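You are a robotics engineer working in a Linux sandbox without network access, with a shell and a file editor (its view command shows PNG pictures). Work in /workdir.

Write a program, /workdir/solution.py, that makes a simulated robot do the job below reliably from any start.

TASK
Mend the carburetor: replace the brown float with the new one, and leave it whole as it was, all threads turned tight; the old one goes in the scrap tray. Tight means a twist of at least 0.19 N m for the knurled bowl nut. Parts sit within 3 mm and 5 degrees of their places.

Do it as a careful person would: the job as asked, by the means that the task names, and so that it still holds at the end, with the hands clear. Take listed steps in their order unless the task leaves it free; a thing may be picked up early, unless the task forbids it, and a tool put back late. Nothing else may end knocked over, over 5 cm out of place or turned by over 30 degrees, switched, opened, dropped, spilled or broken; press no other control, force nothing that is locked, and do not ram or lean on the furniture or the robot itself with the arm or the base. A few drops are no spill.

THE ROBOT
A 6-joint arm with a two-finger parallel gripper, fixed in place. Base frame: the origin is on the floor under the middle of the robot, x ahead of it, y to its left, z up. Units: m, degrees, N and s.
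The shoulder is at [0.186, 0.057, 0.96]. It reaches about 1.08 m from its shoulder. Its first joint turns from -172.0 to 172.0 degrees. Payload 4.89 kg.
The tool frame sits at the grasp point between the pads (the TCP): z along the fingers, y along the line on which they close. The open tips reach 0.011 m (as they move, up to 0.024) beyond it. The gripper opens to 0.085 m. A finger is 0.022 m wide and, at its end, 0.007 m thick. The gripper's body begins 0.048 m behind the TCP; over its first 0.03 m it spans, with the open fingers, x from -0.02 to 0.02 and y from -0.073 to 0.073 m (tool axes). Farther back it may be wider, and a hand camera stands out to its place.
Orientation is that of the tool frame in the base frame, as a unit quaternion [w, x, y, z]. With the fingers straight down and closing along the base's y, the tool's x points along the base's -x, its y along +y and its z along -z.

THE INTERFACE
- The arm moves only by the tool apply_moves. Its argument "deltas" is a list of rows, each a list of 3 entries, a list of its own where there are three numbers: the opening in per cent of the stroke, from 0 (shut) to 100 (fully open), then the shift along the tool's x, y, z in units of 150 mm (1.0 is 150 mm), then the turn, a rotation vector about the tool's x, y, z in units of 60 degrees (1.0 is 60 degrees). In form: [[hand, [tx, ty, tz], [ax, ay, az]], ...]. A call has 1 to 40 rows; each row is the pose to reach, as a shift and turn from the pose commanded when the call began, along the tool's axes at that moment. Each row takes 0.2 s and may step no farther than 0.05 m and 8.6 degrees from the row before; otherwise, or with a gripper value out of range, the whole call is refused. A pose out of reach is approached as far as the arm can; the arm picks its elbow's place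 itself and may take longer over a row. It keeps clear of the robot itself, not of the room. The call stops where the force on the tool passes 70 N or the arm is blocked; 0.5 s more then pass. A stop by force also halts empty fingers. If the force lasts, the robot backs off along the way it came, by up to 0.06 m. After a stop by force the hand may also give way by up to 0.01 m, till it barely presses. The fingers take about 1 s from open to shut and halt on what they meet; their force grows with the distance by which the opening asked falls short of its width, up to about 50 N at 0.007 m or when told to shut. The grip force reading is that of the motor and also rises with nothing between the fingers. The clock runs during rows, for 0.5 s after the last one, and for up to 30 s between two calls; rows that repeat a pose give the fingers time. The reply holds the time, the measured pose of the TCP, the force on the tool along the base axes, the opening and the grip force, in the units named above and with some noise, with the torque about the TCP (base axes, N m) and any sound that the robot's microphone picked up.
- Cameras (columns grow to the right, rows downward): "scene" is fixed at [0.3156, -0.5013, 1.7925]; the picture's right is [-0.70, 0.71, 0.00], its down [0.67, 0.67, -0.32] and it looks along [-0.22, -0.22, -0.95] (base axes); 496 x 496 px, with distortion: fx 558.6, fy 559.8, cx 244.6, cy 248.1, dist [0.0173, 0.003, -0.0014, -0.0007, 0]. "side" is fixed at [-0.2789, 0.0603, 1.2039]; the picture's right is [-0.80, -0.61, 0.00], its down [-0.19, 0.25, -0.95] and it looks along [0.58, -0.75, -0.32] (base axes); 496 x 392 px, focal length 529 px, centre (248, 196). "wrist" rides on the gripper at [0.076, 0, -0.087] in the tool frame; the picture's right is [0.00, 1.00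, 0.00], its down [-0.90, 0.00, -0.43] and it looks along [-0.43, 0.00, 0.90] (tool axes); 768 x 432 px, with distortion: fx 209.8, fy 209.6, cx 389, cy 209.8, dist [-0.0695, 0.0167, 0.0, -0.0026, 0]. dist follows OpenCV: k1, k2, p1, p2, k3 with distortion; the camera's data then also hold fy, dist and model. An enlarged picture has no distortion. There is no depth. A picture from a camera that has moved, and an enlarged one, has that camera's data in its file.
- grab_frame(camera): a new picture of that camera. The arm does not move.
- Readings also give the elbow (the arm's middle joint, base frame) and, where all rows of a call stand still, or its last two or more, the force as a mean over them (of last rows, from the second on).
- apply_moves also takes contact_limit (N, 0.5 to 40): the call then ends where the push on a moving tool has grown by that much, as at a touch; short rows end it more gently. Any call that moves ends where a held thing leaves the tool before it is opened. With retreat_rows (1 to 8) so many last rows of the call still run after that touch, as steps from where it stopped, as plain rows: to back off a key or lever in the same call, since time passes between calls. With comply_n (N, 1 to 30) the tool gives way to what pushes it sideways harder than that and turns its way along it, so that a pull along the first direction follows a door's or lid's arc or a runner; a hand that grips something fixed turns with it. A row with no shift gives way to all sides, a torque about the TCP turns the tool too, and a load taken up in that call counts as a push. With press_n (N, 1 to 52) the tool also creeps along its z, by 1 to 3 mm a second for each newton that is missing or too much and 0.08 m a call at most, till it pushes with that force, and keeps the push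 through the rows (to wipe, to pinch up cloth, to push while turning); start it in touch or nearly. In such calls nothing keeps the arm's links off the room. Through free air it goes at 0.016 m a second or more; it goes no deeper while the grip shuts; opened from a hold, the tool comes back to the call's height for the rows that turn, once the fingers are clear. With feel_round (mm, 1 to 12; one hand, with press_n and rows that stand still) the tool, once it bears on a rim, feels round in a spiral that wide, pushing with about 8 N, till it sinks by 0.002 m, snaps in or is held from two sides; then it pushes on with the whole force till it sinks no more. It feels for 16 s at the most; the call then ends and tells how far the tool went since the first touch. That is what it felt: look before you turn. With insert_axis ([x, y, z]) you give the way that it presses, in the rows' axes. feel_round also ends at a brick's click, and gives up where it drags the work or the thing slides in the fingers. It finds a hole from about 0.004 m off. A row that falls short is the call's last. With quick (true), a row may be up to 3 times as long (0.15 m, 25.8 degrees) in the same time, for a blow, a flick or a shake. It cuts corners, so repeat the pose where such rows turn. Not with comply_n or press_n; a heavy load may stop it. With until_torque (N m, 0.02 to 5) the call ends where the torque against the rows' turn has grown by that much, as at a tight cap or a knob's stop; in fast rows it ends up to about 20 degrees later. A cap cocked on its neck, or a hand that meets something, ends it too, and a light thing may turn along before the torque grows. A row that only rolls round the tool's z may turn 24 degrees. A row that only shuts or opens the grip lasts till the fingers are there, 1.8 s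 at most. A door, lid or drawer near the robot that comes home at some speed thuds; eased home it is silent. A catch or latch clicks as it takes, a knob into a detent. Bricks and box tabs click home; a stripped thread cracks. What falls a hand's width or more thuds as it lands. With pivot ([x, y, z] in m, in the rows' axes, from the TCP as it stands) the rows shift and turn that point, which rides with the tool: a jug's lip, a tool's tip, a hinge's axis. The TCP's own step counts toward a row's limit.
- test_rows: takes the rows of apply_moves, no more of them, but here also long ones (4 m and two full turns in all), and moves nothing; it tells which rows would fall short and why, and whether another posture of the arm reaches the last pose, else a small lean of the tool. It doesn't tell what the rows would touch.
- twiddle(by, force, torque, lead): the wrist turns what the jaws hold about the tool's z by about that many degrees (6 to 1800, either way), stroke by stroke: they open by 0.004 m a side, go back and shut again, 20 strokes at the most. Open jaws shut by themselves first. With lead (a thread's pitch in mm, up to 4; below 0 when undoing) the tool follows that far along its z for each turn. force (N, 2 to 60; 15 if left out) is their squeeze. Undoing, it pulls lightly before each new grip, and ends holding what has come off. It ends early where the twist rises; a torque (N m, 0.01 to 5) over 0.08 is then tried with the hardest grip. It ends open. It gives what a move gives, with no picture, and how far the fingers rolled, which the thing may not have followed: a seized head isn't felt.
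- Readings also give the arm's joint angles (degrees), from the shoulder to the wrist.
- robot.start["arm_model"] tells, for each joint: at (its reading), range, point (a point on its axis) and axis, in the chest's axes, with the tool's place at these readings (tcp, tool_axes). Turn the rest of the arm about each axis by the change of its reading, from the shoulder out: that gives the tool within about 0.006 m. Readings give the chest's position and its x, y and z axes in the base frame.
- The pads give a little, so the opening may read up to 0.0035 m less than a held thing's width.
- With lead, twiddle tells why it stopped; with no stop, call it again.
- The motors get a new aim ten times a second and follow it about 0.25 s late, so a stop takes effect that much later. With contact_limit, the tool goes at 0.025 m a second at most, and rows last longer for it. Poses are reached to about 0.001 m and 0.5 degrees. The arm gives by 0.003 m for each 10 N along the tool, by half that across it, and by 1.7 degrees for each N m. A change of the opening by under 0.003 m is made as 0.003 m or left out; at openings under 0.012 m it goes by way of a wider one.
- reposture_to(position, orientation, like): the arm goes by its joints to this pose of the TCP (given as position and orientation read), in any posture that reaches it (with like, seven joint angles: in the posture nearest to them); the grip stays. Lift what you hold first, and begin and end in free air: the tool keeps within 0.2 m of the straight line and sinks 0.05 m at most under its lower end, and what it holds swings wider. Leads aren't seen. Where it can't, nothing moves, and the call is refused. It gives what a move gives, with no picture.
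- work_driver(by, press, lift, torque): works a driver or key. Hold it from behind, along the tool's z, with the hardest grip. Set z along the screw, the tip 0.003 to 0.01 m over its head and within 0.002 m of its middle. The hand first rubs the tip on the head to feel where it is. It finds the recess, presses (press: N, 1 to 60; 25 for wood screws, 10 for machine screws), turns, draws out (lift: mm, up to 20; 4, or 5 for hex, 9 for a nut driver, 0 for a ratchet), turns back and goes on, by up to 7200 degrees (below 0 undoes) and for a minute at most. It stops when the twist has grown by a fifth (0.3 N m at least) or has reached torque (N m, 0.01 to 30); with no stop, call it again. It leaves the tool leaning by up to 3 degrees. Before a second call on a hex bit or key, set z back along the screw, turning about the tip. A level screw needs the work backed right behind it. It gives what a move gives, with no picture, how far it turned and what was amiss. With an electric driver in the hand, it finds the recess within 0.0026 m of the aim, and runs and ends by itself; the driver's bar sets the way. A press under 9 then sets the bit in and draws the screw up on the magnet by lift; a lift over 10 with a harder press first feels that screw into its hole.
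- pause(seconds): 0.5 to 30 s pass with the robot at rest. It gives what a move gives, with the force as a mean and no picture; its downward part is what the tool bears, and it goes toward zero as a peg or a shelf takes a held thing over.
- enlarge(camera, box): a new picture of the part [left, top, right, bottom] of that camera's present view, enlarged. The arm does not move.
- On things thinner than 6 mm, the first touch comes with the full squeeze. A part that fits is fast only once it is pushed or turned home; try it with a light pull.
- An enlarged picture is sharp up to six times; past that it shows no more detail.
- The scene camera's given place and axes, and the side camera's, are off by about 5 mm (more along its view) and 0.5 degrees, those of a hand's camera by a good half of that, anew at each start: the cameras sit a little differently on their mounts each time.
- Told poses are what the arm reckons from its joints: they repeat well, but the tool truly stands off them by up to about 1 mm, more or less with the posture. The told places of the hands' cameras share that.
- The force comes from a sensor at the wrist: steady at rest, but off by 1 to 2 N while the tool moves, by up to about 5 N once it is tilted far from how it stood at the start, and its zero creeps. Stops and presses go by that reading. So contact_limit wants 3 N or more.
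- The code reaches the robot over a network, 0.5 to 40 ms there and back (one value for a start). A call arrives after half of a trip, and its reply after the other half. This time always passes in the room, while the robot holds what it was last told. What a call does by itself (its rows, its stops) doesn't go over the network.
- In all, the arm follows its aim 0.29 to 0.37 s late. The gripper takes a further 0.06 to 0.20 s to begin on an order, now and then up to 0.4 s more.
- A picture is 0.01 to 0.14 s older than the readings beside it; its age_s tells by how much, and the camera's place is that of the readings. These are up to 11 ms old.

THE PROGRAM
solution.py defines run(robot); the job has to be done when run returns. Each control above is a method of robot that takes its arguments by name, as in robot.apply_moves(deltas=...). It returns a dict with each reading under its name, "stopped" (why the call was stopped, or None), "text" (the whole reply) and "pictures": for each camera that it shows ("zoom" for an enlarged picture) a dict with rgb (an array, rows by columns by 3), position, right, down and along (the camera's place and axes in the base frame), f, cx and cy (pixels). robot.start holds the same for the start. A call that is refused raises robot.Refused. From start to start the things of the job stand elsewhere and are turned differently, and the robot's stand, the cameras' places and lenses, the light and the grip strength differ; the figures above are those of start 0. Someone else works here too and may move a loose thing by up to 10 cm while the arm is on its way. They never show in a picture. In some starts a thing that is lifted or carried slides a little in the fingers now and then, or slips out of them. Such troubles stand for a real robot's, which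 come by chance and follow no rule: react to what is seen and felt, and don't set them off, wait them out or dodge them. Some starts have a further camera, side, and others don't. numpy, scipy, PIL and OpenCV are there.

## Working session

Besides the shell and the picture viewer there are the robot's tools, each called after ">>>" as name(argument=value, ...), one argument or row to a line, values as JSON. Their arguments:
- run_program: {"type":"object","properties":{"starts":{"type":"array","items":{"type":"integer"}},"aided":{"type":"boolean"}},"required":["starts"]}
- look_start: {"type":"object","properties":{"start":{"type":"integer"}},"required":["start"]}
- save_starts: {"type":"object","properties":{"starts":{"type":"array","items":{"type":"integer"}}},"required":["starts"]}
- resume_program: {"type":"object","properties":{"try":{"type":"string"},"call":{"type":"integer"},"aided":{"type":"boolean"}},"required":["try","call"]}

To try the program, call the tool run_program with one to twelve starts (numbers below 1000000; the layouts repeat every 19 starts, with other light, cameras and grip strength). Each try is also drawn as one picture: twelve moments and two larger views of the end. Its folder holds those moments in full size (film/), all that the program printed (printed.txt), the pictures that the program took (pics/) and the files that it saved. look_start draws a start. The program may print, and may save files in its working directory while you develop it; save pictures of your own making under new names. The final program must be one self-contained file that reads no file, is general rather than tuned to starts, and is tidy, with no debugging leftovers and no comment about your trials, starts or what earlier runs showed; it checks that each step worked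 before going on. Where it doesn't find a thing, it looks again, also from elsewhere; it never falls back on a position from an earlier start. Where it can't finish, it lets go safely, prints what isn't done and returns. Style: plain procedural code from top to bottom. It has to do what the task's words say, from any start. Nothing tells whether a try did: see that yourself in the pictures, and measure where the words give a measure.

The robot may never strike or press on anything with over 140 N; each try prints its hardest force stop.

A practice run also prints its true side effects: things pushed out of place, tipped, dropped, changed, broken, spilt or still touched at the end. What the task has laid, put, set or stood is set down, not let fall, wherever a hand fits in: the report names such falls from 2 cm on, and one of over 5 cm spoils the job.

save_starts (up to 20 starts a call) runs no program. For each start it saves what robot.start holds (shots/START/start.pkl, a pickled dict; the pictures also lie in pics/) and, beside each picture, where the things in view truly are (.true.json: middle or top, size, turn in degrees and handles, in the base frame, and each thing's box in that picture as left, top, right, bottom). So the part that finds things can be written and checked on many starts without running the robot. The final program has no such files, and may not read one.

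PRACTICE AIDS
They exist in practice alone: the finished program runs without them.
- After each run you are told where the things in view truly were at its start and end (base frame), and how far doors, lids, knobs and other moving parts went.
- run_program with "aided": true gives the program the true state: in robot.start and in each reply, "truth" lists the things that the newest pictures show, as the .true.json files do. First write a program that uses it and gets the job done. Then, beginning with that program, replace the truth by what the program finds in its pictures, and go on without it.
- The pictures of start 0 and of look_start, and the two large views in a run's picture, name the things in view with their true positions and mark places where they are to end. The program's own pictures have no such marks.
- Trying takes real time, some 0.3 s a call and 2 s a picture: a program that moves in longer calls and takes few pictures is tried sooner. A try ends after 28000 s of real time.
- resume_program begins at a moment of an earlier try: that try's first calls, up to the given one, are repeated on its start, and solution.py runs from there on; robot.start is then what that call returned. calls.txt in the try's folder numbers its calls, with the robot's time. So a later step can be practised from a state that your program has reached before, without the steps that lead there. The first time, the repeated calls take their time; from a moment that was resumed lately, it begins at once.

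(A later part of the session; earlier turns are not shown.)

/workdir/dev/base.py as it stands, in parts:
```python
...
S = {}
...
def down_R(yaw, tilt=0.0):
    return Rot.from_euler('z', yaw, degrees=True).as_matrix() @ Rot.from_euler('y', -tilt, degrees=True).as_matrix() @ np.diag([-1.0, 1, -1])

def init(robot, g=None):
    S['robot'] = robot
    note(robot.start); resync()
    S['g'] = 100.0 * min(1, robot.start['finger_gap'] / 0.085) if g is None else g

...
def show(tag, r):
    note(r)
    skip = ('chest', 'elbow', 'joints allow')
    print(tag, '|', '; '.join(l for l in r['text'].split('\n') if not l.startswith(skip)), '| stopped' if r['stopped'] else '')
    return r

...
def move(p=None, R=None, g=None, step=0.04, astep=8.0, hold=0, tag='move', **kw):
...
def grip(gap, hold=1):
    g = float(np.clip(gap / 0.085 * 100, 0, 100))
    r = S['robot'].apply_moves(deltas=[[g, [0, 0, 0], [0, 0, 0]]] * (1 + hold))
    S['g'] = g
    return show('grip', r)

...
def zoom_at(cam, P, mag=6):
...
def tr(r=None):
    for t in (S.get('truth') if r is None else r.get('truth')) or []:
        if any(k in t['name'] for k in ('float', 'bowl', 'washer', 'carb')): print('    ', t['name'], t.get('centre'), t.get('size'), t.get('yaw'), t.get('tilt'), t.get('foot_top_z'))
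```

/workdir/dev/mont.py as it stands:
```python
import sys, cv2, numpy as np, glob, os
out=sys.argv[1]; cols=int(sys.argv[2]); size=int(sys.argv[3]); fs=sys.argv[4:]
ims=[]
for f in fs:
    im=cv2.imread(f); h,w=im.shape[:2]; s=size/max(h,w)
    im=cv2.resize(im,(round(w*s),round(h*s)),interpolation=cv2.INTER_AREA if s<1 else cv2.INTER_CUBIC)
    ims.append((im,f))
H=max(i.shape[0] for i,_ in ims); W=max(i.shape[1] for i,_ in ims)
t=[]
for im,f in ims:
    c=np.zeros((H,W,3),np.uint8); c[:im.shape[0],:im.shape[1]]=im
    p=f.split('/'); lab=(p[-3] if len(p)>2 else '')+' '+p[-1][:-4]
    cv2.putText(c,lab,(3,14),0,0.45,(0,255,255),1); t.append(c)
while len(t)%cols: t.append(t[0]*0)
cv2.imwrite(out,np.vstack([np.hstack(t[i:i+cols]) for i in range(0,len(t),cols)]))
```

>>> resume_program(
  try="005_start3",
  call=83,
  aided=true,
)

```text
start 3: the program ran to its end; ended at 317 s after 43 calls; force stops 0; side effects: none; picture: runs/006_start3/film.png
truly, at the start (base frame, m): new float middle [0.883, -0.028, 0.75], turned -57.0 degrees; float bowl middle [0.775, -0.07, 0.826], turned -90.0 degrees; knurled bowl nut middle [0.775, -0.07, 0.854], turned -90.0 degrees; scrap tray top [0.775, 0.19, 0.744], turned -90.0 degrees; carburetor parts board middle [0.765, -0.265, 0.752], turned -90.0 degrees
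truly, at the end (base frame, m): new float middle [0.883, -0.028, 0.75], turned -57.0 degrees; float bowl middle [0.765, -0.21, 0.766], turned -90.0 degrees; red sealing washer middle [0.765, -0.278, 0.758], turned -90.0 degrees; knurled bowl nut middle [0.72, -0.329, 0.755], turned -92.0 degrees; brown float middle [0.775, 0.19, 0.754], turned -90.0 degrees; scrap tray top [0.775, 0.19, 0.744], turned -90.0 degrees; carburetor parts board middle [0.765, -0.264, 0.752], turned -90.0 degrees; scrap tray middle [0.775, 0.19, 0.755], turned -90.0 degrees; carburetor leaflet middle [1.138, 0.033, 0.873], turned -90.0 degrees; bearing cup middle [0.797, 0.311, 0.761], turned -90.0 degrees; tall flange nut middle [0.731, 0.311, 0.754], turned -90.0 degrees
[0.748, 0.763]
     carburetor leaflet [1.138, 0.033, 0.873] [0.42, 0.193, 0.265] -90.0 0 [0.74, 1.005]
move | clock: 308.6; position: [0.7741, 0.19, 0.792]; orientation: [0.001, -0.001, 1.0, 0.003]; wrist_force: [-0.4, -0.2, -0.1]; moment: [0.03, -0.05, 0.02]; finger_gap: 0.04; gripper_force: 19.4; joint angles: [4.4, 45.7, 0.0, 79.1, 124.8, 89.7, 4.2] 
move | clock: 312.1; position: [0.7747, 0.1901, 0.7685]; orientation: [0.001, -0.001, 1.0, 0.003]; wrist_force: [0.1, -0.1, 0.5]; moment: [0.01, 0.01, 0.02]; finger_gap: 0.04; gripper_force: 20.0; joint angles: [4.4, 47.6, 0.0, 79.5, 127.1, 89.7, 4.2]; stopped in row 15: the force on the tool changed by as much as was asked; the commanded pose now lies on the row's line, as far along as the tool got | stopped
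grip | clock: 313.6; position: [0.7747, 0.1902, 0.7685]; orientation: [0.001, -0.001, 1.0, 0.003]; wrist_force: [0.6, 0.0, 0.6]; mean force: [0.18, 0.02, 0.53]; moment: [-0.01, 0.08, 0.02]; finger_gap: 0.052; gripper_force: 0.0; joint angles: [4.4, 47.6, 0.0, 79.4, 127.1, 89.7, 4.2] 
     new float [0.883, -0.028, 0.75] [0.04, 0.04, 0.02] -57.0 0 [0.74, 0.76]
     float bowl [0.765, -0.21, 0.766] [0.052, 0.052, 0.036] -90.0 0 [0.748, 0.784]
     red sealing washer [0.765, -0.278, 0.758] [0.018, 0.018, 0.003] -90.0 0 [0.757, 0.76]
     knurled bowl nut [0.72, -0.329, 0.755] [0.025, 0.025, 0.015] -92.0 0 [0.748, 0.763]
     brown float [0.775, 0.19, 0.754] [0.04, 0.04, 0.02] -90.0 0 [0.744, 0.764]
move | clock: 315.0; position: [0.7737, 0.1895, 0.9005]; orientation: [0.001, -0.001, 1.0, 0.003]; wrist_force: [0.0, -0.1, 0.0]; moment: [0.02, 0.0, 0.0]; finger_gap: 0.052; gripper_force: 0.0; joint angles: [4.3, 38.3, 0.0, 74.3, 112.8, 89.7, 4.2] 
move | clock: 317.2; position: [0.7746, -0.0713, 0.8984]; orientation: [0.0, -0.001, 1.0, 0.004]; wrist_force: [0.0, 0.0, -0.1]; moment: [0.0, 0.0, 0.01]; finger_gap: 0.052; gripper_force: 0.1; joint angles: [-16.6, 35.9, 0.0, 78.8, 114.6, 89.6, -16.7] 
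     new float [0.883, -0.028, 0.75] [0.04, 0.04, 0.02] -57.0 0 [0.74, 0.76]
     float bowl [0.765, -0.21, 0.766] [0.052, 0.052, 0.036] -90.0 0 [0.748, 0.784]
     red sealing washer [0.765, -0.278, 0.758] [0.018, 0.018, 0.003] -90.0 0 [0.757, 0.76]
     knurled bowl nut [0.72, -0.329, 0.755] [0.025, 0.025, 0.015] -92.0 0 [0.748, 0.763]
     carburetor parts board [0.765, -0.264, 0.752] [0.2, 0.1, 0.024] -90.0 0 [0.74, 0.763]
     carburetor leaflet [1.138, 0.033, 0.873] [0.42, 0.193, 0.265] -90.0 0 [0.74, 1.005]
```

```bash
cd /workdir && grep -v "^     \(new\|carb\|knur\|red\)" runs/006_start3/printed.txt | cut -c1-260; tail -5 runs/006_start3/calls.txt; python3 dev/mont.py /tmp/m.png 4 480 $(ls runs/006_start3/pics/*zoom.png)
```

```text
grip | clock: 273.6; position: [0.7646, -0.2785, 0.7785]; orientation: [0.0, 0.002, 1.0, -0.001]; wrist_force: [-0.3, 0.1, -0.1]; mean force: [-0.16, 0.03, 0.04]; moment: [-0.01, -0.03, 0.02]; finger_gap: 0.03; gripper_force: 0.0; joint angles: [-31.7, 48.9, 0
move | clock: 274.5; position: [0.7651, -0.2793, 0.8097]; orientation: [0.001, -0.002, 1.0, 0.002]; wrist_force: [-0.2, 0.0, -0.1]; moment: [0.0, -0.05, -0.01]; finger_gap: 0.03; gripper_force: 0.1; joint angles: [-31.9, 46.7, 0.0, 73.9, 120.5, 89.7, -32.1] 
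move | clock: 275.9; position: [0.7651, -0.28, 0.8997]; orientation: [0.0, -0.002, 1.0, 0.002]; wrist_force: [0.1, 0.3, -0.2]; moment: [-0.05, 0.01, 0.0]; finger_gap: 0.068; gripper_force: 0.0; joint angles: [-31.9, 41.2, 0.0, 69.3, 110.4, 89.7, -32.1] 
move | clock: 277.7; position: [0.7747, -0.0707, 0.9009]; orientation: [0.0, -0.002, 1.0, 0.002]; wrist_force: [-0.1, 0.5, 0.3]; moment: [-0.06, -0.03, 0.01]; finger_gap: 0.068; gripper_force: 0.1; joint angles: [-16.5, 35.8, 0.0, 78.5, 114.3, 89.8, -16.6] 
move | clock: 280.8; position: [0.7748, -0.0712, 0.84]; orientation: [0.0, -0.002, 1.0, 0.002]; wrist_force: [0.0, -0.2, 0.3]; moment: [0.04, 0.0, 0.02]; finger_gap: 0.068; gripper_force: 0.1; joint angles: [-16.5, 39.7, 0.0, 81.8, 121.4, 89.7, -16.7] 
grip | clock: 282.8; position: [0.7748, -0.0711, 0.8403]; orientation: [0.0, -0.002, 1.0, 0.002]; wrist_force: [-0.1, -0.1, 0.1]; mean force: [0.04, -0.12, 0.38]; moment: [0.02, 0.01, 0.01]; finger_gap: 0.0516; gripper_force: 24.7; joint angles: [-16.5, 39.7, 
     float bowl [0.775, -0.071, 0.826] [0.052, 0.052, 0.036] -90.0 0 [0.808, 0.844]
move | clock: 284.8; position: [0.7747, -0.0709, 0.8659]; orientation: [0.0, -0.002, 1.0, 0.002]; wrist_force: [-0.4, 0.2, -1.0]; moment: [-0.02, -0.05, -0.01]; finger_gap: 0.0516; gripper_force: 24.2; joint angles: [-16.5, 37.9, 0.0, 80.6, 118.4, 89.7, -16.7]
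     float bowl [0.775, -0.071, 0.852] [0.052, 0.052, 0.036] -90.0 0 [0.834, 0.87]
     brown float [0.775, -0.07, 0.822] [0.04, 0.04, 0.02] -90.0 0 [0.812, 0.832]
move | clock: 287.3; position: [0.7746, -0.071, 0.9064]; orientation: [0.0, -0.002, 1.0, 0.002]; wrist_force: [0.1, -0.1, -0.6]; moment: [0.02, 0.01, 0.0]; finger_gap: 0.0516; gripper_force: 24.3; joint angles: [-16.5, 35.5, 0.0, 78.2, 113.7, 89.7, -16.7] 
     float bowl [0.775, -0.071, 0.892] [0.052, 0.052, 0.036] -90.0 0 [0.874, 0.91]
     brown float [0.775, -0.07, 0.822] [0.04, 0.04, 0.02] -90.0 0 [0.812, 0.832]
move | clock: 288.8; position: [0.7647, -0.2111, 0.9053]; orientation: [0.0, -0.002, 1.0, 0.004]; wrist_force: [-0.1, 0.1, -0.6]; moment: [-0.01, 0.01, 0.0]; finger_gap: 0.0516; gripper_force: 24.8; joint angles: [-27.3, 37.8, 0.0, 74.3, 112.1, 89.7, -27.5] 
move | clock: 290.0; position: [0.7656, -0.2102, 0.7906]; orientation: [0.001, -0.002, 1.0, 0.003]; wrist_force: [-0.1, 0.1, -0.8]; moment: [-0.02, -0.01, 0.01]; finger_gap: 0.0516; gripper_force: 24.8; joint angles: [-27.2, 45.5, 0.0, 79.6, 125.0, 89.7, -27.4
move | clock: 292.2; position: [0.7651, -0.2098, 0.7804]; orientation: [0.0, -0.002, 1.0, 0.003]; wrist_force: [-0.2, 0.2, 0.2]; moment: [-0.04, -0.03, 0.02]; finger_gap: 0.0516; gripper_force: 24.4; joint angles: [-27.2, 46.3, 0.0, 79.9, 126.1, 89.7, -27.4]; 
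grip | clock: 293.6; position: [0.7651, -0.2098, 0.7804]; orientation: [0.0, -0.002, 1.0, 0.003]; wrist_force: [0.1, -0.1, 0.0]; mean force: [-0.11, 0.17, -0.02]; moment: [0.03, 0.01, 0.03]; finger_gap: 0.068; gripper_force: 0.1; joint angles: [-27.2, 46.3, 0.
     float bowl [0.765, -0.21, 0.766] [0.052, 0.052, 0.036] -90.0 0 [0.748, 0.784]
     brown float [0.775, -0.07, 0.822] [0.04, 0.04, 0.02] -90.0 0 [0.812, 0.832]
move | clock: 294.9; position: [0.7647, -0.2108, 0.8998]; orientation: [0.001, -0.002, 1.0, 0.003]; wrist_force: [-0.2, 0.2, -0.3]; moment: [-0.03, -0.03, 0.0]; finger_gap: 0.068; gripper_force: 0.0; joint angles: [-27.2, 38.1, 0.0, 74.8, 112.9, 89.7, -27.4] 
move | clock: 296.3; position: [0.7746, -0.0704, 0.9002]; orientation: [0.0, -0.002, 1.0, 0.002]; wrist_force: [0.2, -0.2, -0.2]; moment: [0.04, 0.0, 0.01]; finger_gap: 0.068; gripper_force: 0.1; joint angles: [-16.4, 35.8, 0.0, 78.6, 114.4, 89.8, -16.6] 
     float bowl [0.765, -0.21, 0.766] [0.052, 0.052, 0.036] -90.0 0 [0.748, 0.784]
     brown float [0.775, -0.07, 0.822] [0.04, 0.04, 0.02] -90.0 0 [0.812, 0.832]
move | clock: 299.6; position: [0.7746, -0.0708, 0.8357]; orientation: [0.0, -0.002, 1.0, 0.003]; wrist_force: [-0.1, 0.0, 0.1]; moment: [0.01, -0.02, 0.01]; finger_gap: 0.068; gripper_force: 0.1; joint angles: [-16.5, 40.0, 0.0, 82.0, 121.9, 89.7, -16.7] 
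     float bowl [0.765, -0.21, 0.766] [0.052, 0.052, 0.036] -90.0 0 [0.748, 0.784]
     brown float [0.775, -0.07, 0.822] [0.04, 0.04, 0.02] -90.0 0 [0.812, 0.832]
grip | clock: 301.6; position: [0.7749, -0.0708, 0.8367]; orientation: [0.001, -0.002, 1.0, 0.001]; wrist_force: [-0.2, -0.3, 2.7]; mean force: [-0.12, 0.04, 2.08]; moment: [0.03, 0.02, 0.02]; finger_gap: 0.04; gripper_force: 19.6; joint angles: [-16.4, 39.9, 
move | clock: 305.1; position: [0.7744, -0.0707, 0.9006]; orientation: [0.001, -0.002, 1.0, 0.001]; wrist_force: [0.0, -0.1, 0.4]; moment: [0.02, 0.01, -0.01]; finger_gap: 0.04; gripper_force: 19.9; joint angles: [-16.5, 35.7, 0.0, 78.7, 114.5, 89.9, -16.6] 
     float bowl [0.765, -0.21, 0.766] [0.052, 0.052, 0.036] -90.0 0 [0.748, 0.784]
     brown float [0.775, -0.071, 0.886] [0.04, 0.04, 0.02] -90.0 0 [0.876, 0.896]
move | clock: 307.2; position: [0.7737, 0.1894, 0.9025]; orientation: [0.0, -0.001, 1.0, 0.003]; wrist_force: [0.0, -0.3, -0.4]; moment: [0.05, -0.02, 0.0]; finger_gap: 0.04; gripper_force: 19.8; joint angles: [4.3, 38.3, 0.0, 74.1, 112.5, 89.7, 4.2] 
     float bowl [0.765, -0.21, 0.766] [0.052, 0.052, 0.036] -90.0 0 [0.748, 0.784]
     float bowl [0.765, -0.21, 0.766] [0.052, 0.052, 0.036] -90.0 0 [0.748, 0.784]
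move | clock: 308.6; position: [0.7741, 0.19, 0.792]; orientation: [0.001, -0.001, 1.0, 0.003]; wrist_force: [-0.4, -0.2, -0.1]; moment: [0.03, -0.05, 0.02]; finger_gap: 0.04; gripper_force: 19.4; joint angles: [4.4, 45.7, 0.0, 79.1, 124.8, 89.7, 4.2] 
move | clock: 312.1; position: [0.7747, 0.1901, 0.7685]; orientation: [0.001, -0.001, 1.0, 0.003]; wrist_force: [0.1, -0.1, 0.5]; moment: [0.01, 0.01, 0.02]; finger_gap: 0.04; gripper_force: 20.0; joint angles: [4.4, 47.6, 0.0, 79.5, 127.1, 89.7, 4.2]; stopped
grip | clock: 313.6; position: [0.7747, 0.1902, 0.7685]; orientation: [0.001, -0.001, 1.0, 0.003]; wrist_force: [0.6, 0.0, 0.6]; mean force: [0.18, 0.02, 0.53]; moment: [-0.01, 0.08, 0.02]; finger_gap: 0.052; gripper_force: 0.0; joint angles: [4.4, 47.6, 0.0, 
     float bowl [0.765, -0.21, 0.766] [0.052, 0.052, 0.036] -90.0 0 [0.748, 0.784]
     brown float [0.775, 0.19, 0.754] [0.04, 0.04, 0.02] -90.0 0 [0.744, 0.764]
move | clock: 315.0; position: [0.7737, 0.1895, 0.9005]; orientation: [0.001, -0.001, 1.0, 0.003]; wrist_force: [0.0, -0.1, 0.0]; moment: [0.02, 0.0, 0.0]; finger_gap: 0.052; gripper_force: 0.0; joint angles: [4.3, 38.3, 0.0, 74.3, 112.8, 89.7, 4.2] 
move | clock: 317.2; position: [0.7746, -0.0713, 0.8984]; orientation: [0.0, -0.001, 1.0, 0.004]; wrist_force: [0.0, 0.0, -0.1]; moment: [0.0, 0.0, 0.01]; finger_gap: 0.052; gripper_force: 0.1; joint angles: [-16.6, 35.9, 0.0, 78.8, 114.6, 89.6, -16.7] 
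     float bowl [0.765, -0.21, 0.766] [0.052, 0.052, 0.036] -90.0 0 [0.748, 0.784]
122 313.6 s apply_moves
123 313.6 s enlarge
124 315.0 s apply_moves
125 317.2 s apply_moves
126 317.2 s enlarge
```

View /tmp/m.png

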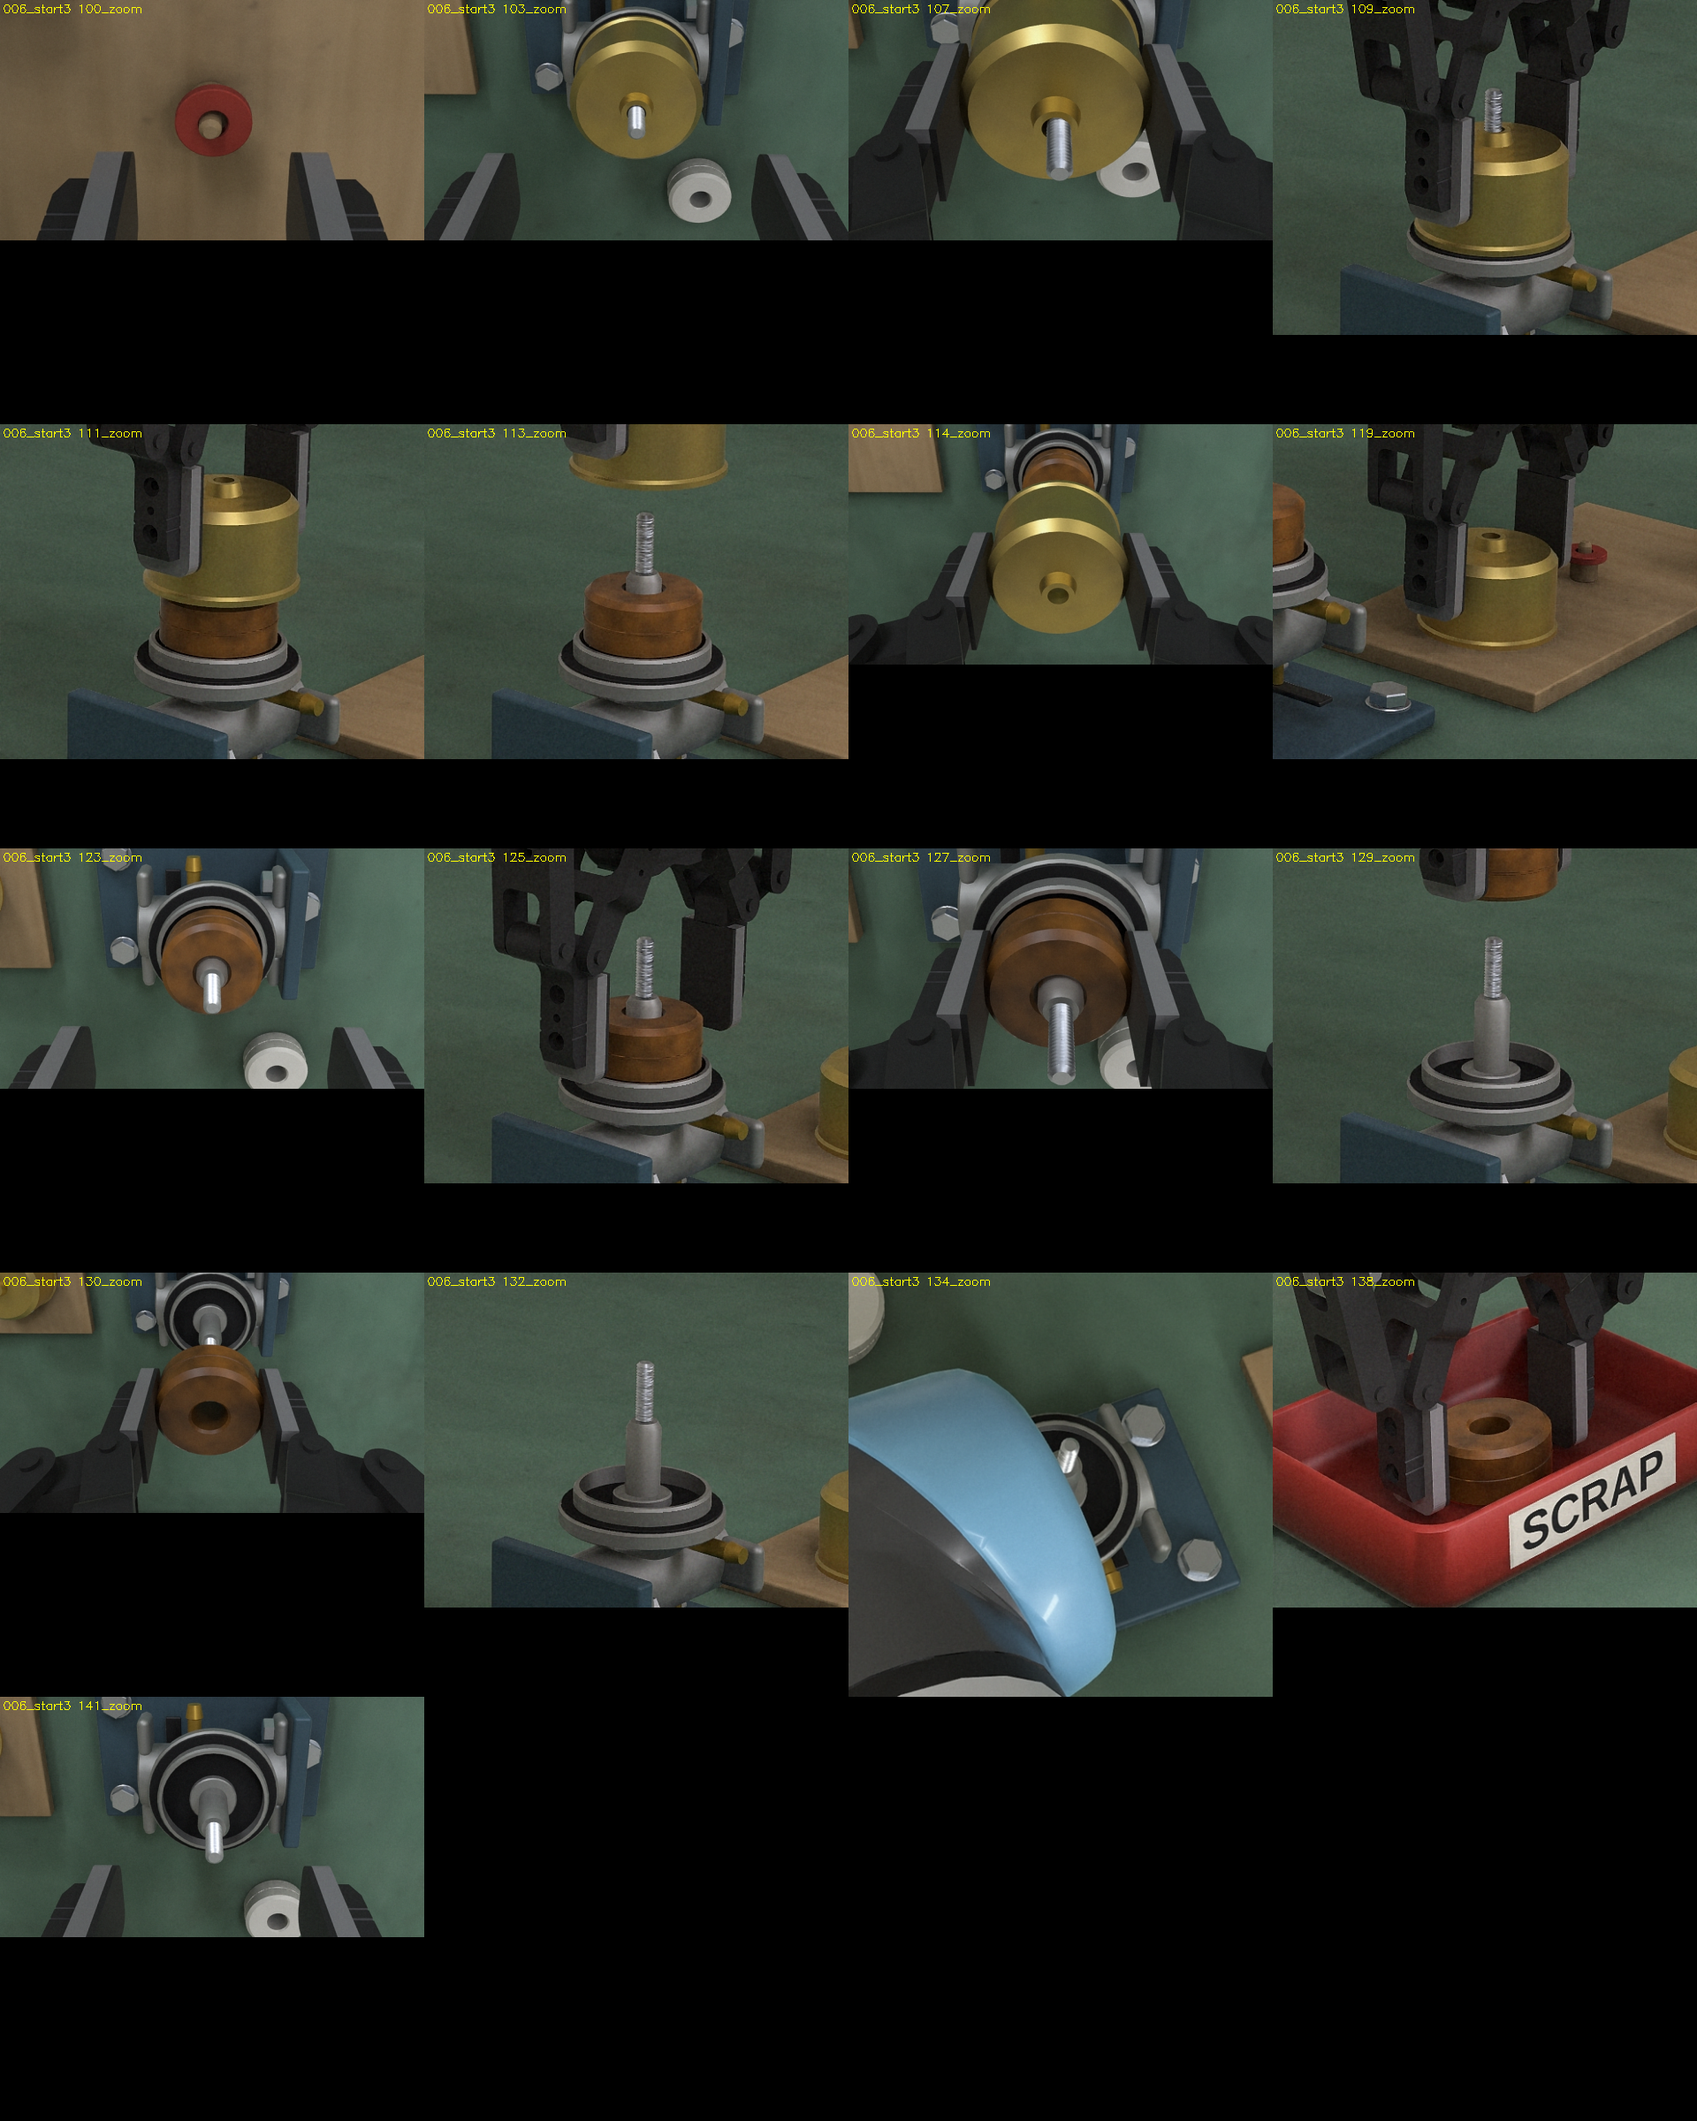

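```bash
cd /workdir && cat >> dev/base.py <<'E'

def settle(p, R, tol=0.0002, atol=0.15):
    p = np.array(p, float)
    for i in range(4):
        e = p - S['p']; a = Rot.from_matrix(R @ S['R'].T).as_rotvec(degrees=True)
        if np.linalg.norm(e[:2]) < tol and np.linalg.norm(a) < atol: break
        S['cp'] = S['p'].copy(); S['cR'] = S['R'].copy()
        d = S['cR'].T @ e / 0.15; w = (S['cR'].T @ a / 60).tolist()
        rows = [[S['g'], (d + [0, 0, -0.003 / 0.15]).tolist(), w], [S['g'], d.tolist(), w], [S['g'], d.tolist(), w]]
        show('settle', S['robot'].apply_moves(deltas=rows))
    S['cp'] = p; S['cR'] = R
E
cat > dev/e6.py <<'E'
def run(robot):
    init(robot, 0.052/0.085*100)
    C = np.array([0.775,-0.07,0.0])
    Z = np.array([0,0,1.0])
    R0 = down_R(0)
    N = np.array([0.72,-0.329,0]); P = np.array([0.765,-0.278,0]); B = np.array([0.765,-0.21,0]); T = np.array([0.775,0.19,0]); F = np.array([0.883,-0.028,0])
    R1 = down_R(-20)
    move(F+Z*0.90, R1); settle(F+Z*0.90, R1)
    zoom_at('wrist', F+Z*0.75, 6)
    move(F+Z*0.81, R1)
    zoom_at('wrist', F+Z*0.75, 4)
    move(F+Z*0.768, R1, step=0.01, contact_limit=4)
    grip(0.037)
    zoom_at('wrist', F+Z*0.75, 4)
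    move(F+Z*0.90, R1)
    move(C+Z*0.90, R0); settle(C+Z*0.90, R0)
    zoom_at('wrist', C+Z*0.88, 4)
    move(C+Z*0.835, R0, step=0.004, contact_limit=3)
    grip(0.052)
    zoom_at('wrist', C+Z*0.83, 4); tr()
    move(C+Z*0.90, R0)
    move(B+Z*0.90, R0, g=80); settle(B+Z*0.90, R0)
    move(B+Z*0.81, R0)
    move(B+Z*0.78, R0, step=0.01, contact_limit=4)
    grip(0.047)
    move(B+Z*0.905, R0)
    move(C+Z*0.905, R0); settle(C+Z*0.905, R0)
    move(C+Z*0.83, R0, step=0.004, contact_limit=4)
    zoom_at('wrist', C+Z*0.84, 4); tr()
    grip(0.066)
    zoom_at('side', C+Z*0.83, 6); tr()
    move(C+Z*0.90, R0)
    move(P+Z*0.90, R0, g=35); settle(P+Z*0.90, R0)
    move(P+Z*0.80, R0)
    move(P+Z*0.7785, R0, step=0.01, contact_limit=4)
    grip(0.016)
    move(P+Z*0.90, R0)
    move(C+Z*0.90, R0)
    move(C+Z*0.885, R0); settle(C+Z*0.885, R0)
    zoom_at('wrist', C+Z*0.86, 6); tr()
    move(C+Z*0.86, R0, step=0.002, contact_limit=3)
    zoom_at('wrist', C+Z*0.85, 6); tr()
    grip(0.03)
    move(C+Z*0.90, R0)
    move(N+Z*0.90, R0, g=47); settle(N+Z*0.90, R0)
    move(N+Z*0.80, R0)
    move(N+Z*0.7755, R0, step=0.01, contact_limit=4)
    grip(0.0)
    move(N+Z*0.90, R0)
    move(C+Z*0.90, R0); settle(C+Z*0.90, R0)
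    zoom_at('wrist', C+Z*0.87, 6); tr()
    move(C+Z*0.875, R0, step=0.002, contact_limit=4)
    zoom_at('side', C+Z*0.85, 6); tr()
E
cat dev/base.py dev/e6.py > solution.py
```

```text
(no output)
```

>>> resume_program(
  try="006_start3",
  call=125,
  aided=true,
)

```text
start 3: the program ran to its end; ended at 418 s after 80 calls; force stops 0; side effects: cb nut is still touched; picture: runs/007_start3/film.png
truly, at the start (base frame, m): new float middle [0.883, -0.028, 0.75], turned -57.0 degrees; float bowl middle [0.775, -0.07, 0.826], turned -90.0 degrees; knurled bowl nut middle [0.775, -0.07, 0.854], turned -90.0 degrees; scrap tray top [0.775, 0.19, 0.744], turned -90.0 degrees; carburetor parts board middle [0.765, -0.265, 0.752], turned -90.0 degrees
truly, at the end (base frame, m): float bowl middle [0.774, -0.07, 0.826], turned -88.0 degrees; red sealing washer middle [0.775, -0.07, 0.845], turned -92.0 degrees; knurled bowl nut middle [0.775, -0.07, 0.86], turned -92.0 degrees; brown float middle [0.775, 0.19, 0.754], turned -90.0 degrees; scrap tray top [0.775, 0.19, 0.744], turned -90.0 degrees; carburetor parts board middle [0.765, -0.264, 0.752], turned -90.0 degrees; scrap tray middle [0.775, 0.19, 0.755], turned -90.0 degrees; carburetor leaflet middle [1.138, 0.033, 0.873], turned -90.0 degrees; bearing cup middle [0.797, 0.311, 0.761], turned -90.0 degrees; tall flange nut middle [0.731, 0.311, 0.754], turned -90.0 degrees
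: 0.0248; gripper_force: 41.3; joint angles: [-16.4, 35.7, 0.0, 79.0, 114.9, 89.8, -16.5] 
settle | clock: 412.4; position: [0.7749, -0.0696, 0.8992]; orientation: [-0.003, -0.001, 1.0, -0.001]; wrist_force: [-0.2, -0.2, 0.1]; moment: [0.03, -0.04, 0.03]; finger_gap: 0.0248; gripper_force: 42.1; joint angles: [-16.2, 36.0, 0.0, 78.4, 114.2, 90.2, -16.3] 
settle | clock: 413.6; position: [0.7758, -0.07, 0.9002]; orientation: [0.002, -0.001, 1.0, -0.003]; wrist_force: [0.3, 0.0, 0.5]; moment: [0.0, 0.03, 0.01]; finger_gap: 0.0248; gripper_force: 42.0; joint angles: [-16.2, 35.8, 0.0, 78.7, 114.8, 90.2, -16.3] 
settle | clock: 414.8; position: [0.7745, -0.0702, 0.9002]; orientation: [-0.001, -0.001, 1.0, 0.003]; wrist_force: [-0.1, -0.1, -0.5]; moment: [0.02, 0.0, 0.02]; finger_gap: 0.0248; gripper_force: 41.8; joint angles: [-16.5, 35.9, 0.0, 78.5, 114.1, 89.7, -16.5] 
     new float [0.774, -0.07, 0.822] [0.04, 0.04, 0.02] -37.0 0 [0.812, 0.832]
     float bowl [0.774, -0.07, 0.826] [0.052, 0.052, 0.036] -88.0 0 [0.808, 0.844]
     red sealing washer [0.775, -0.07, 0.845] [0.018, 0.018, 0.003] -92.0 0 [0.844, 0.847]
     knurled bowl nut [0.774, -0.07, 0.88] [0.025, 0.025, 0.015] -92.0 1 [0.872, 0.888]
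     brown float [0.775, 0.19, 0.754] [0.04, 0.04, 0.02] -90.0 0 [0.744, 0.764]
     carburetor parts board [0.765, -0.264, 0.752] [0.2, 0.1, 0.024] -90.0 0 [0.74, 0.763]
     carburetor leaflet [1.138, 0.033, 0.873] [0.42, 0.193, 0.265] -90.0 0 [0.74, 1.005]
move | clock: 417.9; position: [0.7751, -0.0704, 0.8808]; orientation: [0.0, -0.001, 1.0, 0.003]; wrist_force: [0.7, 0.0, 0.6]; moment: [0.04, -0.03, 0.04]; finger_gap: 0.0248; gripper_force: 41.7; joint angles: [-16.5, 37.0, 0.0, 79.6, 116.6, 89.6, -16.6]; stopped in row 12: the force on the tool changed by as much as was asked; the commanded pose now lies on the row's line, as far along as the tool got | stopped
     new float [0.774, -0.07, 0.822] [0.04, 0.04, 0.02] -37.0 0 [0.812, 0.832]
     float bowl [0.774, -0.07, 0.826] [0.052, 0.052, 0.036] -88.0 0 [0.808, 0.844]
     red sealing washer [0.775, -0.07, 0.845] [0.018, 0.018, 0.003] -92.0 0 [0.844, 0.847]
     knurled bowl nut [0.775, -0.07, 0.86] [0.025, 0.025, 0.015] -92.0 0 [0.853, 0.868]
     brown float [0.775, 0.19, 0.754] [0.04, 0.04, 0.02] -90.0 0 [0.744, 0.764]
     carburetor parts board [0.765, -0.264, 0.752] [0.2, 0.1, 0.024] -90.0 0 [0.74, 0.763]
     carburetor leaflet [1.138, 0.033, 0.873] [0.42, 0.193, 0.265] -90.0 0 [0.74, 1.005]
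```

```bash
cd /workdir && grep -v "^     \(carb\|brown\)" runs/007_start3/printed.txt | grep -v settle | cut -c1-210 | head -70; tail -3 runs/007_start3/calls.txt; python3 dev/mont.py /tmp/m.png 4 480 $(ls runs/007_start3/pics/*zoom.png); 
cat > dev/e7.py <<'E'
def run(robot):
    init(robot, 0)
    C = np.array([0.775,-0.07,0.0])
    Z = np.array([0,0,1.0])
    def nut(r):
        for t in r.get('truth', []):
            if 'nut' in t['name'] and 'bowl' in t['name']: print('     ', t)
    for i in range(8):
        r = show('twiddle', robot.twiddle(by=360, lead=1.0, force=20, torque=0.3))
        nut(r)
        zoom_at('side', C+Z*0.85, 6)
        if r['stopped']: break
E
cat dev/base.py dev/e7.py > solution.py
```

```text
move | clock: 318.4; position: [0.8833, -0.0274, 0.9003]; orientation: [0.0, 0.173, 0.985, -0.003]; wrist_force: [-0.2, 0.6, 0.0]; moment: [-0.08, -0.05, 0.01]; finger_gap: 0.052; gripper_force: 0.1; joint angl
move | clock: 324.7; position: [0.8841, -0.0282, 0.8103]; orientation: [0.001, 0.174, 0.985, 0.0]; wrist_force: [0.2, 0.2, 0.1]; moment: [-0.03, 0.02, 0.02]; finger_gap: 0.052; gripper_force: 0.0; joint angles:
move | clock: 327.1; position: [0.8837, -0.0281, 0.7684]; orientation: [0.001, 0.174, 0.985, 0.0]; wrist_force: [-0.1, 0.2, 0.5]; moment: [-0.02, -0.01, 0.03]; finger_gap: 0.052; gripper_force: 0.1; joint angle
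grip | clock: 328.7; position: [0.8837, -0.0281, 0.7684]; orientation: [0.001, 0.174, 0.985, 0.0]; wrist_force: [-0.2, 0.2, 0.7]; mean force: [-0.11, 0.1, 0.45]; moment: [-0.03, -0.03, 0.03]; finger_gap: 0.0396
move | clock: 330.2; position: [0.8833, -0.0281, 0.9001]; orientation: [0.001, 0.174, 0.985, 0.0]; wrist_force: [0.1, 0.0, 0.5]; moment: [0.0, 0.03, 0.01]; finger_gap: 0.0396; gripper_force: 20.6; joint angles:
move | clock: 331.5; position: [0.7751, -0.0696, 0.8994]; orientation: [0.002, -0.001, 1.0, 0.001]; wrist_force: [0.4, 0.2, -0.2]; moment: [-0.01, 0.05, 0.01]; finger_gap: 0.0396; gripper_force: 20.6; joint ang
move | clock: 340.6; position: [0.7751, -0.0703, 0.8402]; orientation: [0.001, -0.001, 1.0, 0.0]; wrist_force: [0.0, 0.0, 0.6]; moment: [0.0, 0.0, 0.03]; finger_gap: 0.0396; gripper_force: 19.7; joint angles: [
grip | clock: 342.0; position: [0.7751, -0.0703, 0.8402]; orientation: [0.001, -0.001, 1.0, 0.0]; wrist_force: [0.1, -0.1, 0.4]; mean force: [0.01, -0.07, 0.42]; moment: [0.01, 0.01, 0.02]; finger_gap: 0.0516; 
     new float [0.774, -0.07, 0.822] [0.04, 0.04, 0.02] -37.0 0 [0.812, 0.832]
     float bowl [0.765, -0.21, 0.766] [0.052, 0.052, 0.036] -90.0 0 [0.748, 0.784]
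     red sealing washer [0.765, -0.278, 0.758] [0.018, 0.018, 0.003] -90.0 0 [0.757, 0.76]
     knurled bowl nut [0.72, -0.329, 0.755] [0.025, 0.025, 0.015] -92.0 0 [0.748, 0.763]
move | clock: 343.1; position: [0.7747, -0.07, 0.8999]; orientation: [0.002, -0.001, 1.0, 0.0]; wrist_force: [0.5, -0.1, 0.3]; moment: [0.03, 0.06, 0.0]; finger_gap: 0.0516; gripper_force: 0.1; joint angles: [-
move | clock: 344.5; position: [0.764, -0.2101, 0.9]; orientation: [0.0, -0.001, 1.0, -0.003]; wrist_force: [-0.3, -0.3, 0.5]; moment: [0.03, -0.03, 0.01]; finger_gap: 0.0676; gripper_force: 0.1; joint angles: 
move | clock: 350.7; position: [0.7644, -0.2113, 0.8101]; orientation: [-0.003, -0.001, 1.0, -0.003]; wrist_force: [-0.3, 0.1, 0.2]; moment: [-0.02, -0.05, 0.01]; finger_gap: 0.0676; gripper_force: 0.0; joint a
move | clock: 352.5; position: [0.7637, -0.2112, 0.7797]; orientation: [-0.003, -0.001, 1.0, -0.003]; wrist_force: [0.2, -0.1, 0.2]; moment: [0.01, 0.03, 0.03]; finger_gap: 0.0676; gripper_force: 0.0; joint ang
grip | clock: 354.7; position: [0.7637, -0.2112, 0.7799]; orientation: [-0.003, -0.001, 1.0, -0.003]; wrist_force: [0.1, -0.1, 0.2]; mean force: [0.25, 0.01, 0.4]; moment: [0.0, 0.0, 0.03]; finger_gap: 0.0516; 
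move | clock: 356.1; position: [0.7648, -0.2099, 0.9051]; orientation: [-0.003, -0.001, 1.0, -0.003]; wrist_force: [0.1, -0.2, -1.2]; moment: [0.03, 0.02, 0.0]; finger_gap: 0.0516; gripper_force: 24.0; joint an
move | clock: 357.7; position: [0.7755, -0.0706, 0.9044]; orientation: [-0.003, -0.001, 1.0, -0.003]; wrist_force: [0.1, -0.4, -0.7]; moment: [0.06, -0.01, 0.01]; finger_gap: 0.0516; gripper_force: 24.2; joint 
move | clock: 365.9; position: [0.7745, -0.0696, 0.8592]; orientation: [0.003, -0.001, 1.0, 0.001]; wrist_force: [-0.4, -0.2, -0.4]; moment: [0.04, -0.05, 0.01]; finger_gap: 0.0516; gripper_force: 24.7; joint a
     new float [0.774, -0.07, 0.822] [0.04, 0.04, 0.02] -37.0 0 [0.812, 0.832]
     float bowl [0.776, -0.07, 0.846] [0.052, 0.052, 0.036] -90.0 1 [0.827, 0.864]
     red sealing washer [0.765, -0.278, 0.758] [0.018, 0.018, 0.003] -90.0 0 [0.757, 0.76]
     knurled bowl nut [0.72, -0.329, 0.755] [0.025, 0.025, 0.015] -92.0 0 [0.748, 0.763]
grip | clock: 367.4; position: [0.7746, -0.0696, 0.8593]; orientation: [0.003, -0.001, 1.0, 0.001]; wrist_force: [-0.2, -0.4, 0.3]; mean force: [-0.22, -0.39, 0.29]; moment: [0.06, -0.04, 0.01]; finger_gap: 0.0
     new float [0.774, -0.07, 0.822] [0.04, 0.04, 0.02] -37.0 0 [0.812, 0.832]
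     float bowl [0.774, -0.07, 0.826] [0.052, 0.052, 0.036] -88.0 0 [0.808, 0.844]
     red sealing washer [0.765, -0.278, 0.758] [0.018, 0.018, 0.003] -90.0 0 [0.757, 0.76]
     knurled bowl nut [0.72, -0.329, 0.755] [0.025, 0.025, 0.015] -92.0 0 [0.748, 0.763]
move | clock: 368.5; position: [0.7745, -0.0696, 0.9004]; orientation: [0.004, -0.001, 1.0, 0.001]; wrist_force: [-0.6, 0.0, 0.5]; moment: [0.0, -0.09, -0.01]; finger_gap: 0.066; gripper_force: 0.1; joint angle
move | clock: 371.2; position: [0.7648, -0.277, 0.9]; orientation: [0.003, -0.001, 1.0, 0.0]; wrist_force: [0.0, -0.5, 0.2]; moment: [0.06, -0.02, 0.02]; finger_gap: 0.03; gripper_force: 0.1; joint angles: [-31
move | clock: 378.2; position: [0.7655, -0.2787, 0.7998]; orientation: [-0.001, -0.001, 1.0, 0.002]; wrist_force: [-0.1, 0.3, -0.6]; moment: [-0.06, -0.03, 0.03]; finger_gap: 0.03; gripper_force: 0.1; joint ang
move | clock: 379.7; position: [0.7648, -0.2783, 0.7785]; orientation: [-0.001, -0.001, 1.0, 0.002]; wrist_force: [0.0, 0.1, 0.7]; moment: [-0.02, 0.0, 0.02]; finger_gap: 0.03; gripper_force: 0.2; joint angles:
grip | clock: 380.9; position: [0.7648, -0.2782, 0.7785]; orientation: [-0.001, -0.001, 1.0, 0.002]; wrist_force: [0.2, 0.2, 0.5]; mean force: [0.13, 0.17, 0.73]; moment: [-0.03, 0.03, 0.02]; finger_gap: 0.0179
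move | clock: 382.3; position: [0.7648, -0.2781, 0.8996]; orientation: [-0.002, -0.001, 1.0, 0.002]; wrist_force: [-0.1, 0.2, -0.1]; moment: [-0.04, 0.0, -0.01]; finger_gap: 0.0179; gripper_force: 19.5; joint a
move | clock: 384.1; position: [0.7753, -0.0701, 0.8996]; orientation: [-0.001, -0.001, 1.0, 0.002]; wrist_force: [0.1, -0.2, 0.3]; moment: [0.03, -0.02, 0.02]; finger_gap: 0.0179; gripper_force: 20.3; joint an
move | clock: 385.0; position: [0.7753, -0.0704, 0.8851]; orientation: [0.0, -0.001, 1.0, 0.002]; wrist_force: [0.3, 0.4, 0.9]; moment: [-0.05, 0.04, 0.01]; finger_gap: 0.0179; gripper_force: 20.1; joint angles
     new float [0.774, -0.07, 0.822] [0.04, 0.04, 0.02] -37.0 0 [0.812, 0.832]
     float bowl [0.774, -0.07, 0.826] [0.052, 0.052, 0.036] -88.0 0 [0.808, 0.844]
     red sealing washer [0.776, -0.07, 0.865] [0.018, 0.018, 0.003] -92.0 1 [0.863, 0.866]
     knurled bowl nut [0.72, -0.329, 0.755] [0.025, 0.025, 0.015] -92.0 0 [0.748, 0.763]
move | clock: 393.0; position: [0.775, -0.07, 0.8655]; orientation: [0.002, -0.001, 1.0, -0.003]; wrist_force: [0.0, 0.2, 0.4]; moment: [-0.03, -0.01, 0.03]; finger_gap: 0.0179; gripper_force: 19.7; joint angle
     new float [0.774, -0.07, 0.822] [0.04, 0.04, 0.02] -37.0 0 [0.812, 0.832]
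     float bowl [0.774, -0.07, 0.826] [0.052, 0.052, 0.036] -88.0 0 [0.808, 0.844]
     red sealing washer [0.775, -0.07, 0.846] [0.018, 0.018, 0.003] -92.0 0 [0.844, 0.847]
     knurled bowl nut [0.72, -0.329, 0.755] [0.025, 0.025, 0.015] -92.0 0 [0.748, 0.763]
grip | clock: 394.3; position: [0.775, -0.07, 0.8654]; orientation: [0.002, -0.001, 1.0, -0.003]; wrist_force: [-0.1, 0.3, 0.5]; mean force: [-0.21, 0.08, 0.48]; moment: [-0.03, -0.01, 0.02]; finger_gap: 0.03; 
move | clock: 395.1; position: [0.7748, -0.0697, 0.9001]; orientation: [0.002, -0.001, 1.0, -0.003]; wrist_force: [-0.3, -0.1, 0.2]; moment: [0.02, -0.04, 0.0]; finger_gap: 0.03; gripper_force: 0.1; joint angle
move | clock: 397.1; position: [0.7201, -0.3294, 0.9011]; orientation: [0.002, -0.001, 1.0, -0.003]; wrist_force: [0.4, 0.2, -0.1]; moment: [-0.03, 0.06, -0.01]; finger_gap: 0.04; gripper_force: 0.0; joint angl
move | clock: 403.2; position: [0.7204, -0.3292, 0.7999]; orientation: [-0.002, 0.004, 1.0, 0.003]; wrist_force: [-0.5, -0.1, 0.5]; moment: [0.03, -0.07, 0.01]; finger_gap: 0.04; gripper_force: 0.1; joint angle
move | clock: 404.9; position: [0.7205, -0.3293, 0.7759]; orientation: [-0.002, 0.004, 1.0, 0.003]; wrist_force: [-0.4, 0.3, 0.5]; moment: [-0.04, -0.07, 0.02]; finger_gap: 0.04; gripper_force: 0.1; joint angle
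grip | clock: 406.5; position: [0.7205, -0.3293, 0.776]; orientation: [-0.002, 0.004, 1.0, 0.003]; wrist_force: [-0.4, -0.1, 1.3]; mean force: [-0.36, 0.18, 0.96]; moment: [0.0, -0.06, 0.02]; finger_gap: 0.0248
move | clock: 407.9; position: [0.72, -0.3288, 0.9008]; orientation: [-0.002, 0.004, 1.0, 0.002]; wrist_force: [0.5, 0.3, -0.3]; moment: [-0.04, 0.06, 0.01]; finger_gap: 0.0248; gripper_force: 42.0; joint angle
move | clock: 409.9; position: [0.7765, -0.0705, 0.9006]; orientation: [-0.002, 0.004, 1.0, 0.002]; wrist_force: [-0.1, -0.3, 0.3]; moment: [0.05, -0.03, 0.01]; finger_gap: 0.0248; gripper_force: 41.6; joint an
     new float [0.774, -0.07, 0.822] [0.04, 0.04, 0.02] -37.0 0 [0.812, 0.832]
     float bowl [0.774, -0.07, 0.826] [0.052, 0.052, 0.036] -88.0 0 [0.808, 0.844]
     red sealing washer [0.775, -0.07, 0.845] [0.018, 0.018, 0.003] -92.0 0 [0.844, 0.847]
     knurled bowl nut [0.774, -0.07, 0.88] [0.025, 0.025, 0.015] -92.0 1 [0.872, 0.888]
move | clock: 417.9; position: [0.7751, -0.0704, 0.8808]; orientation: [0.0, -0.001, 1.0, 0.003]; wrist_force: [0.7, 0.0, 0.6]; moment: [0.04, -0.03, 0.04]; finger_gap: 0.0248; gripper_force: 41.7; joint angles
     new float [0.774, -0.07, 0.822] [0.04, 0.04, 0.02] -37.0 0 [0.812, 0.832]
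     float bowl [0.774, -0.07, 0.826] [0.052, 0.052, 0.036] -88.0 0 [0.808, 0.844]
     red sealing washer [0.775, -0.07, 0.845] [0.018, 0.018, 0.003] -92.0 0 [0.844, 0.847]
     knurled bowl nut [0.775, -0.07, 0.86] [0.025, 0.025, 0.015] -92.0 0 [0.853, 0.868]
203 414.9 s enlarge
204 417.9 s apply_moves
205 417.9 s enlarge
```

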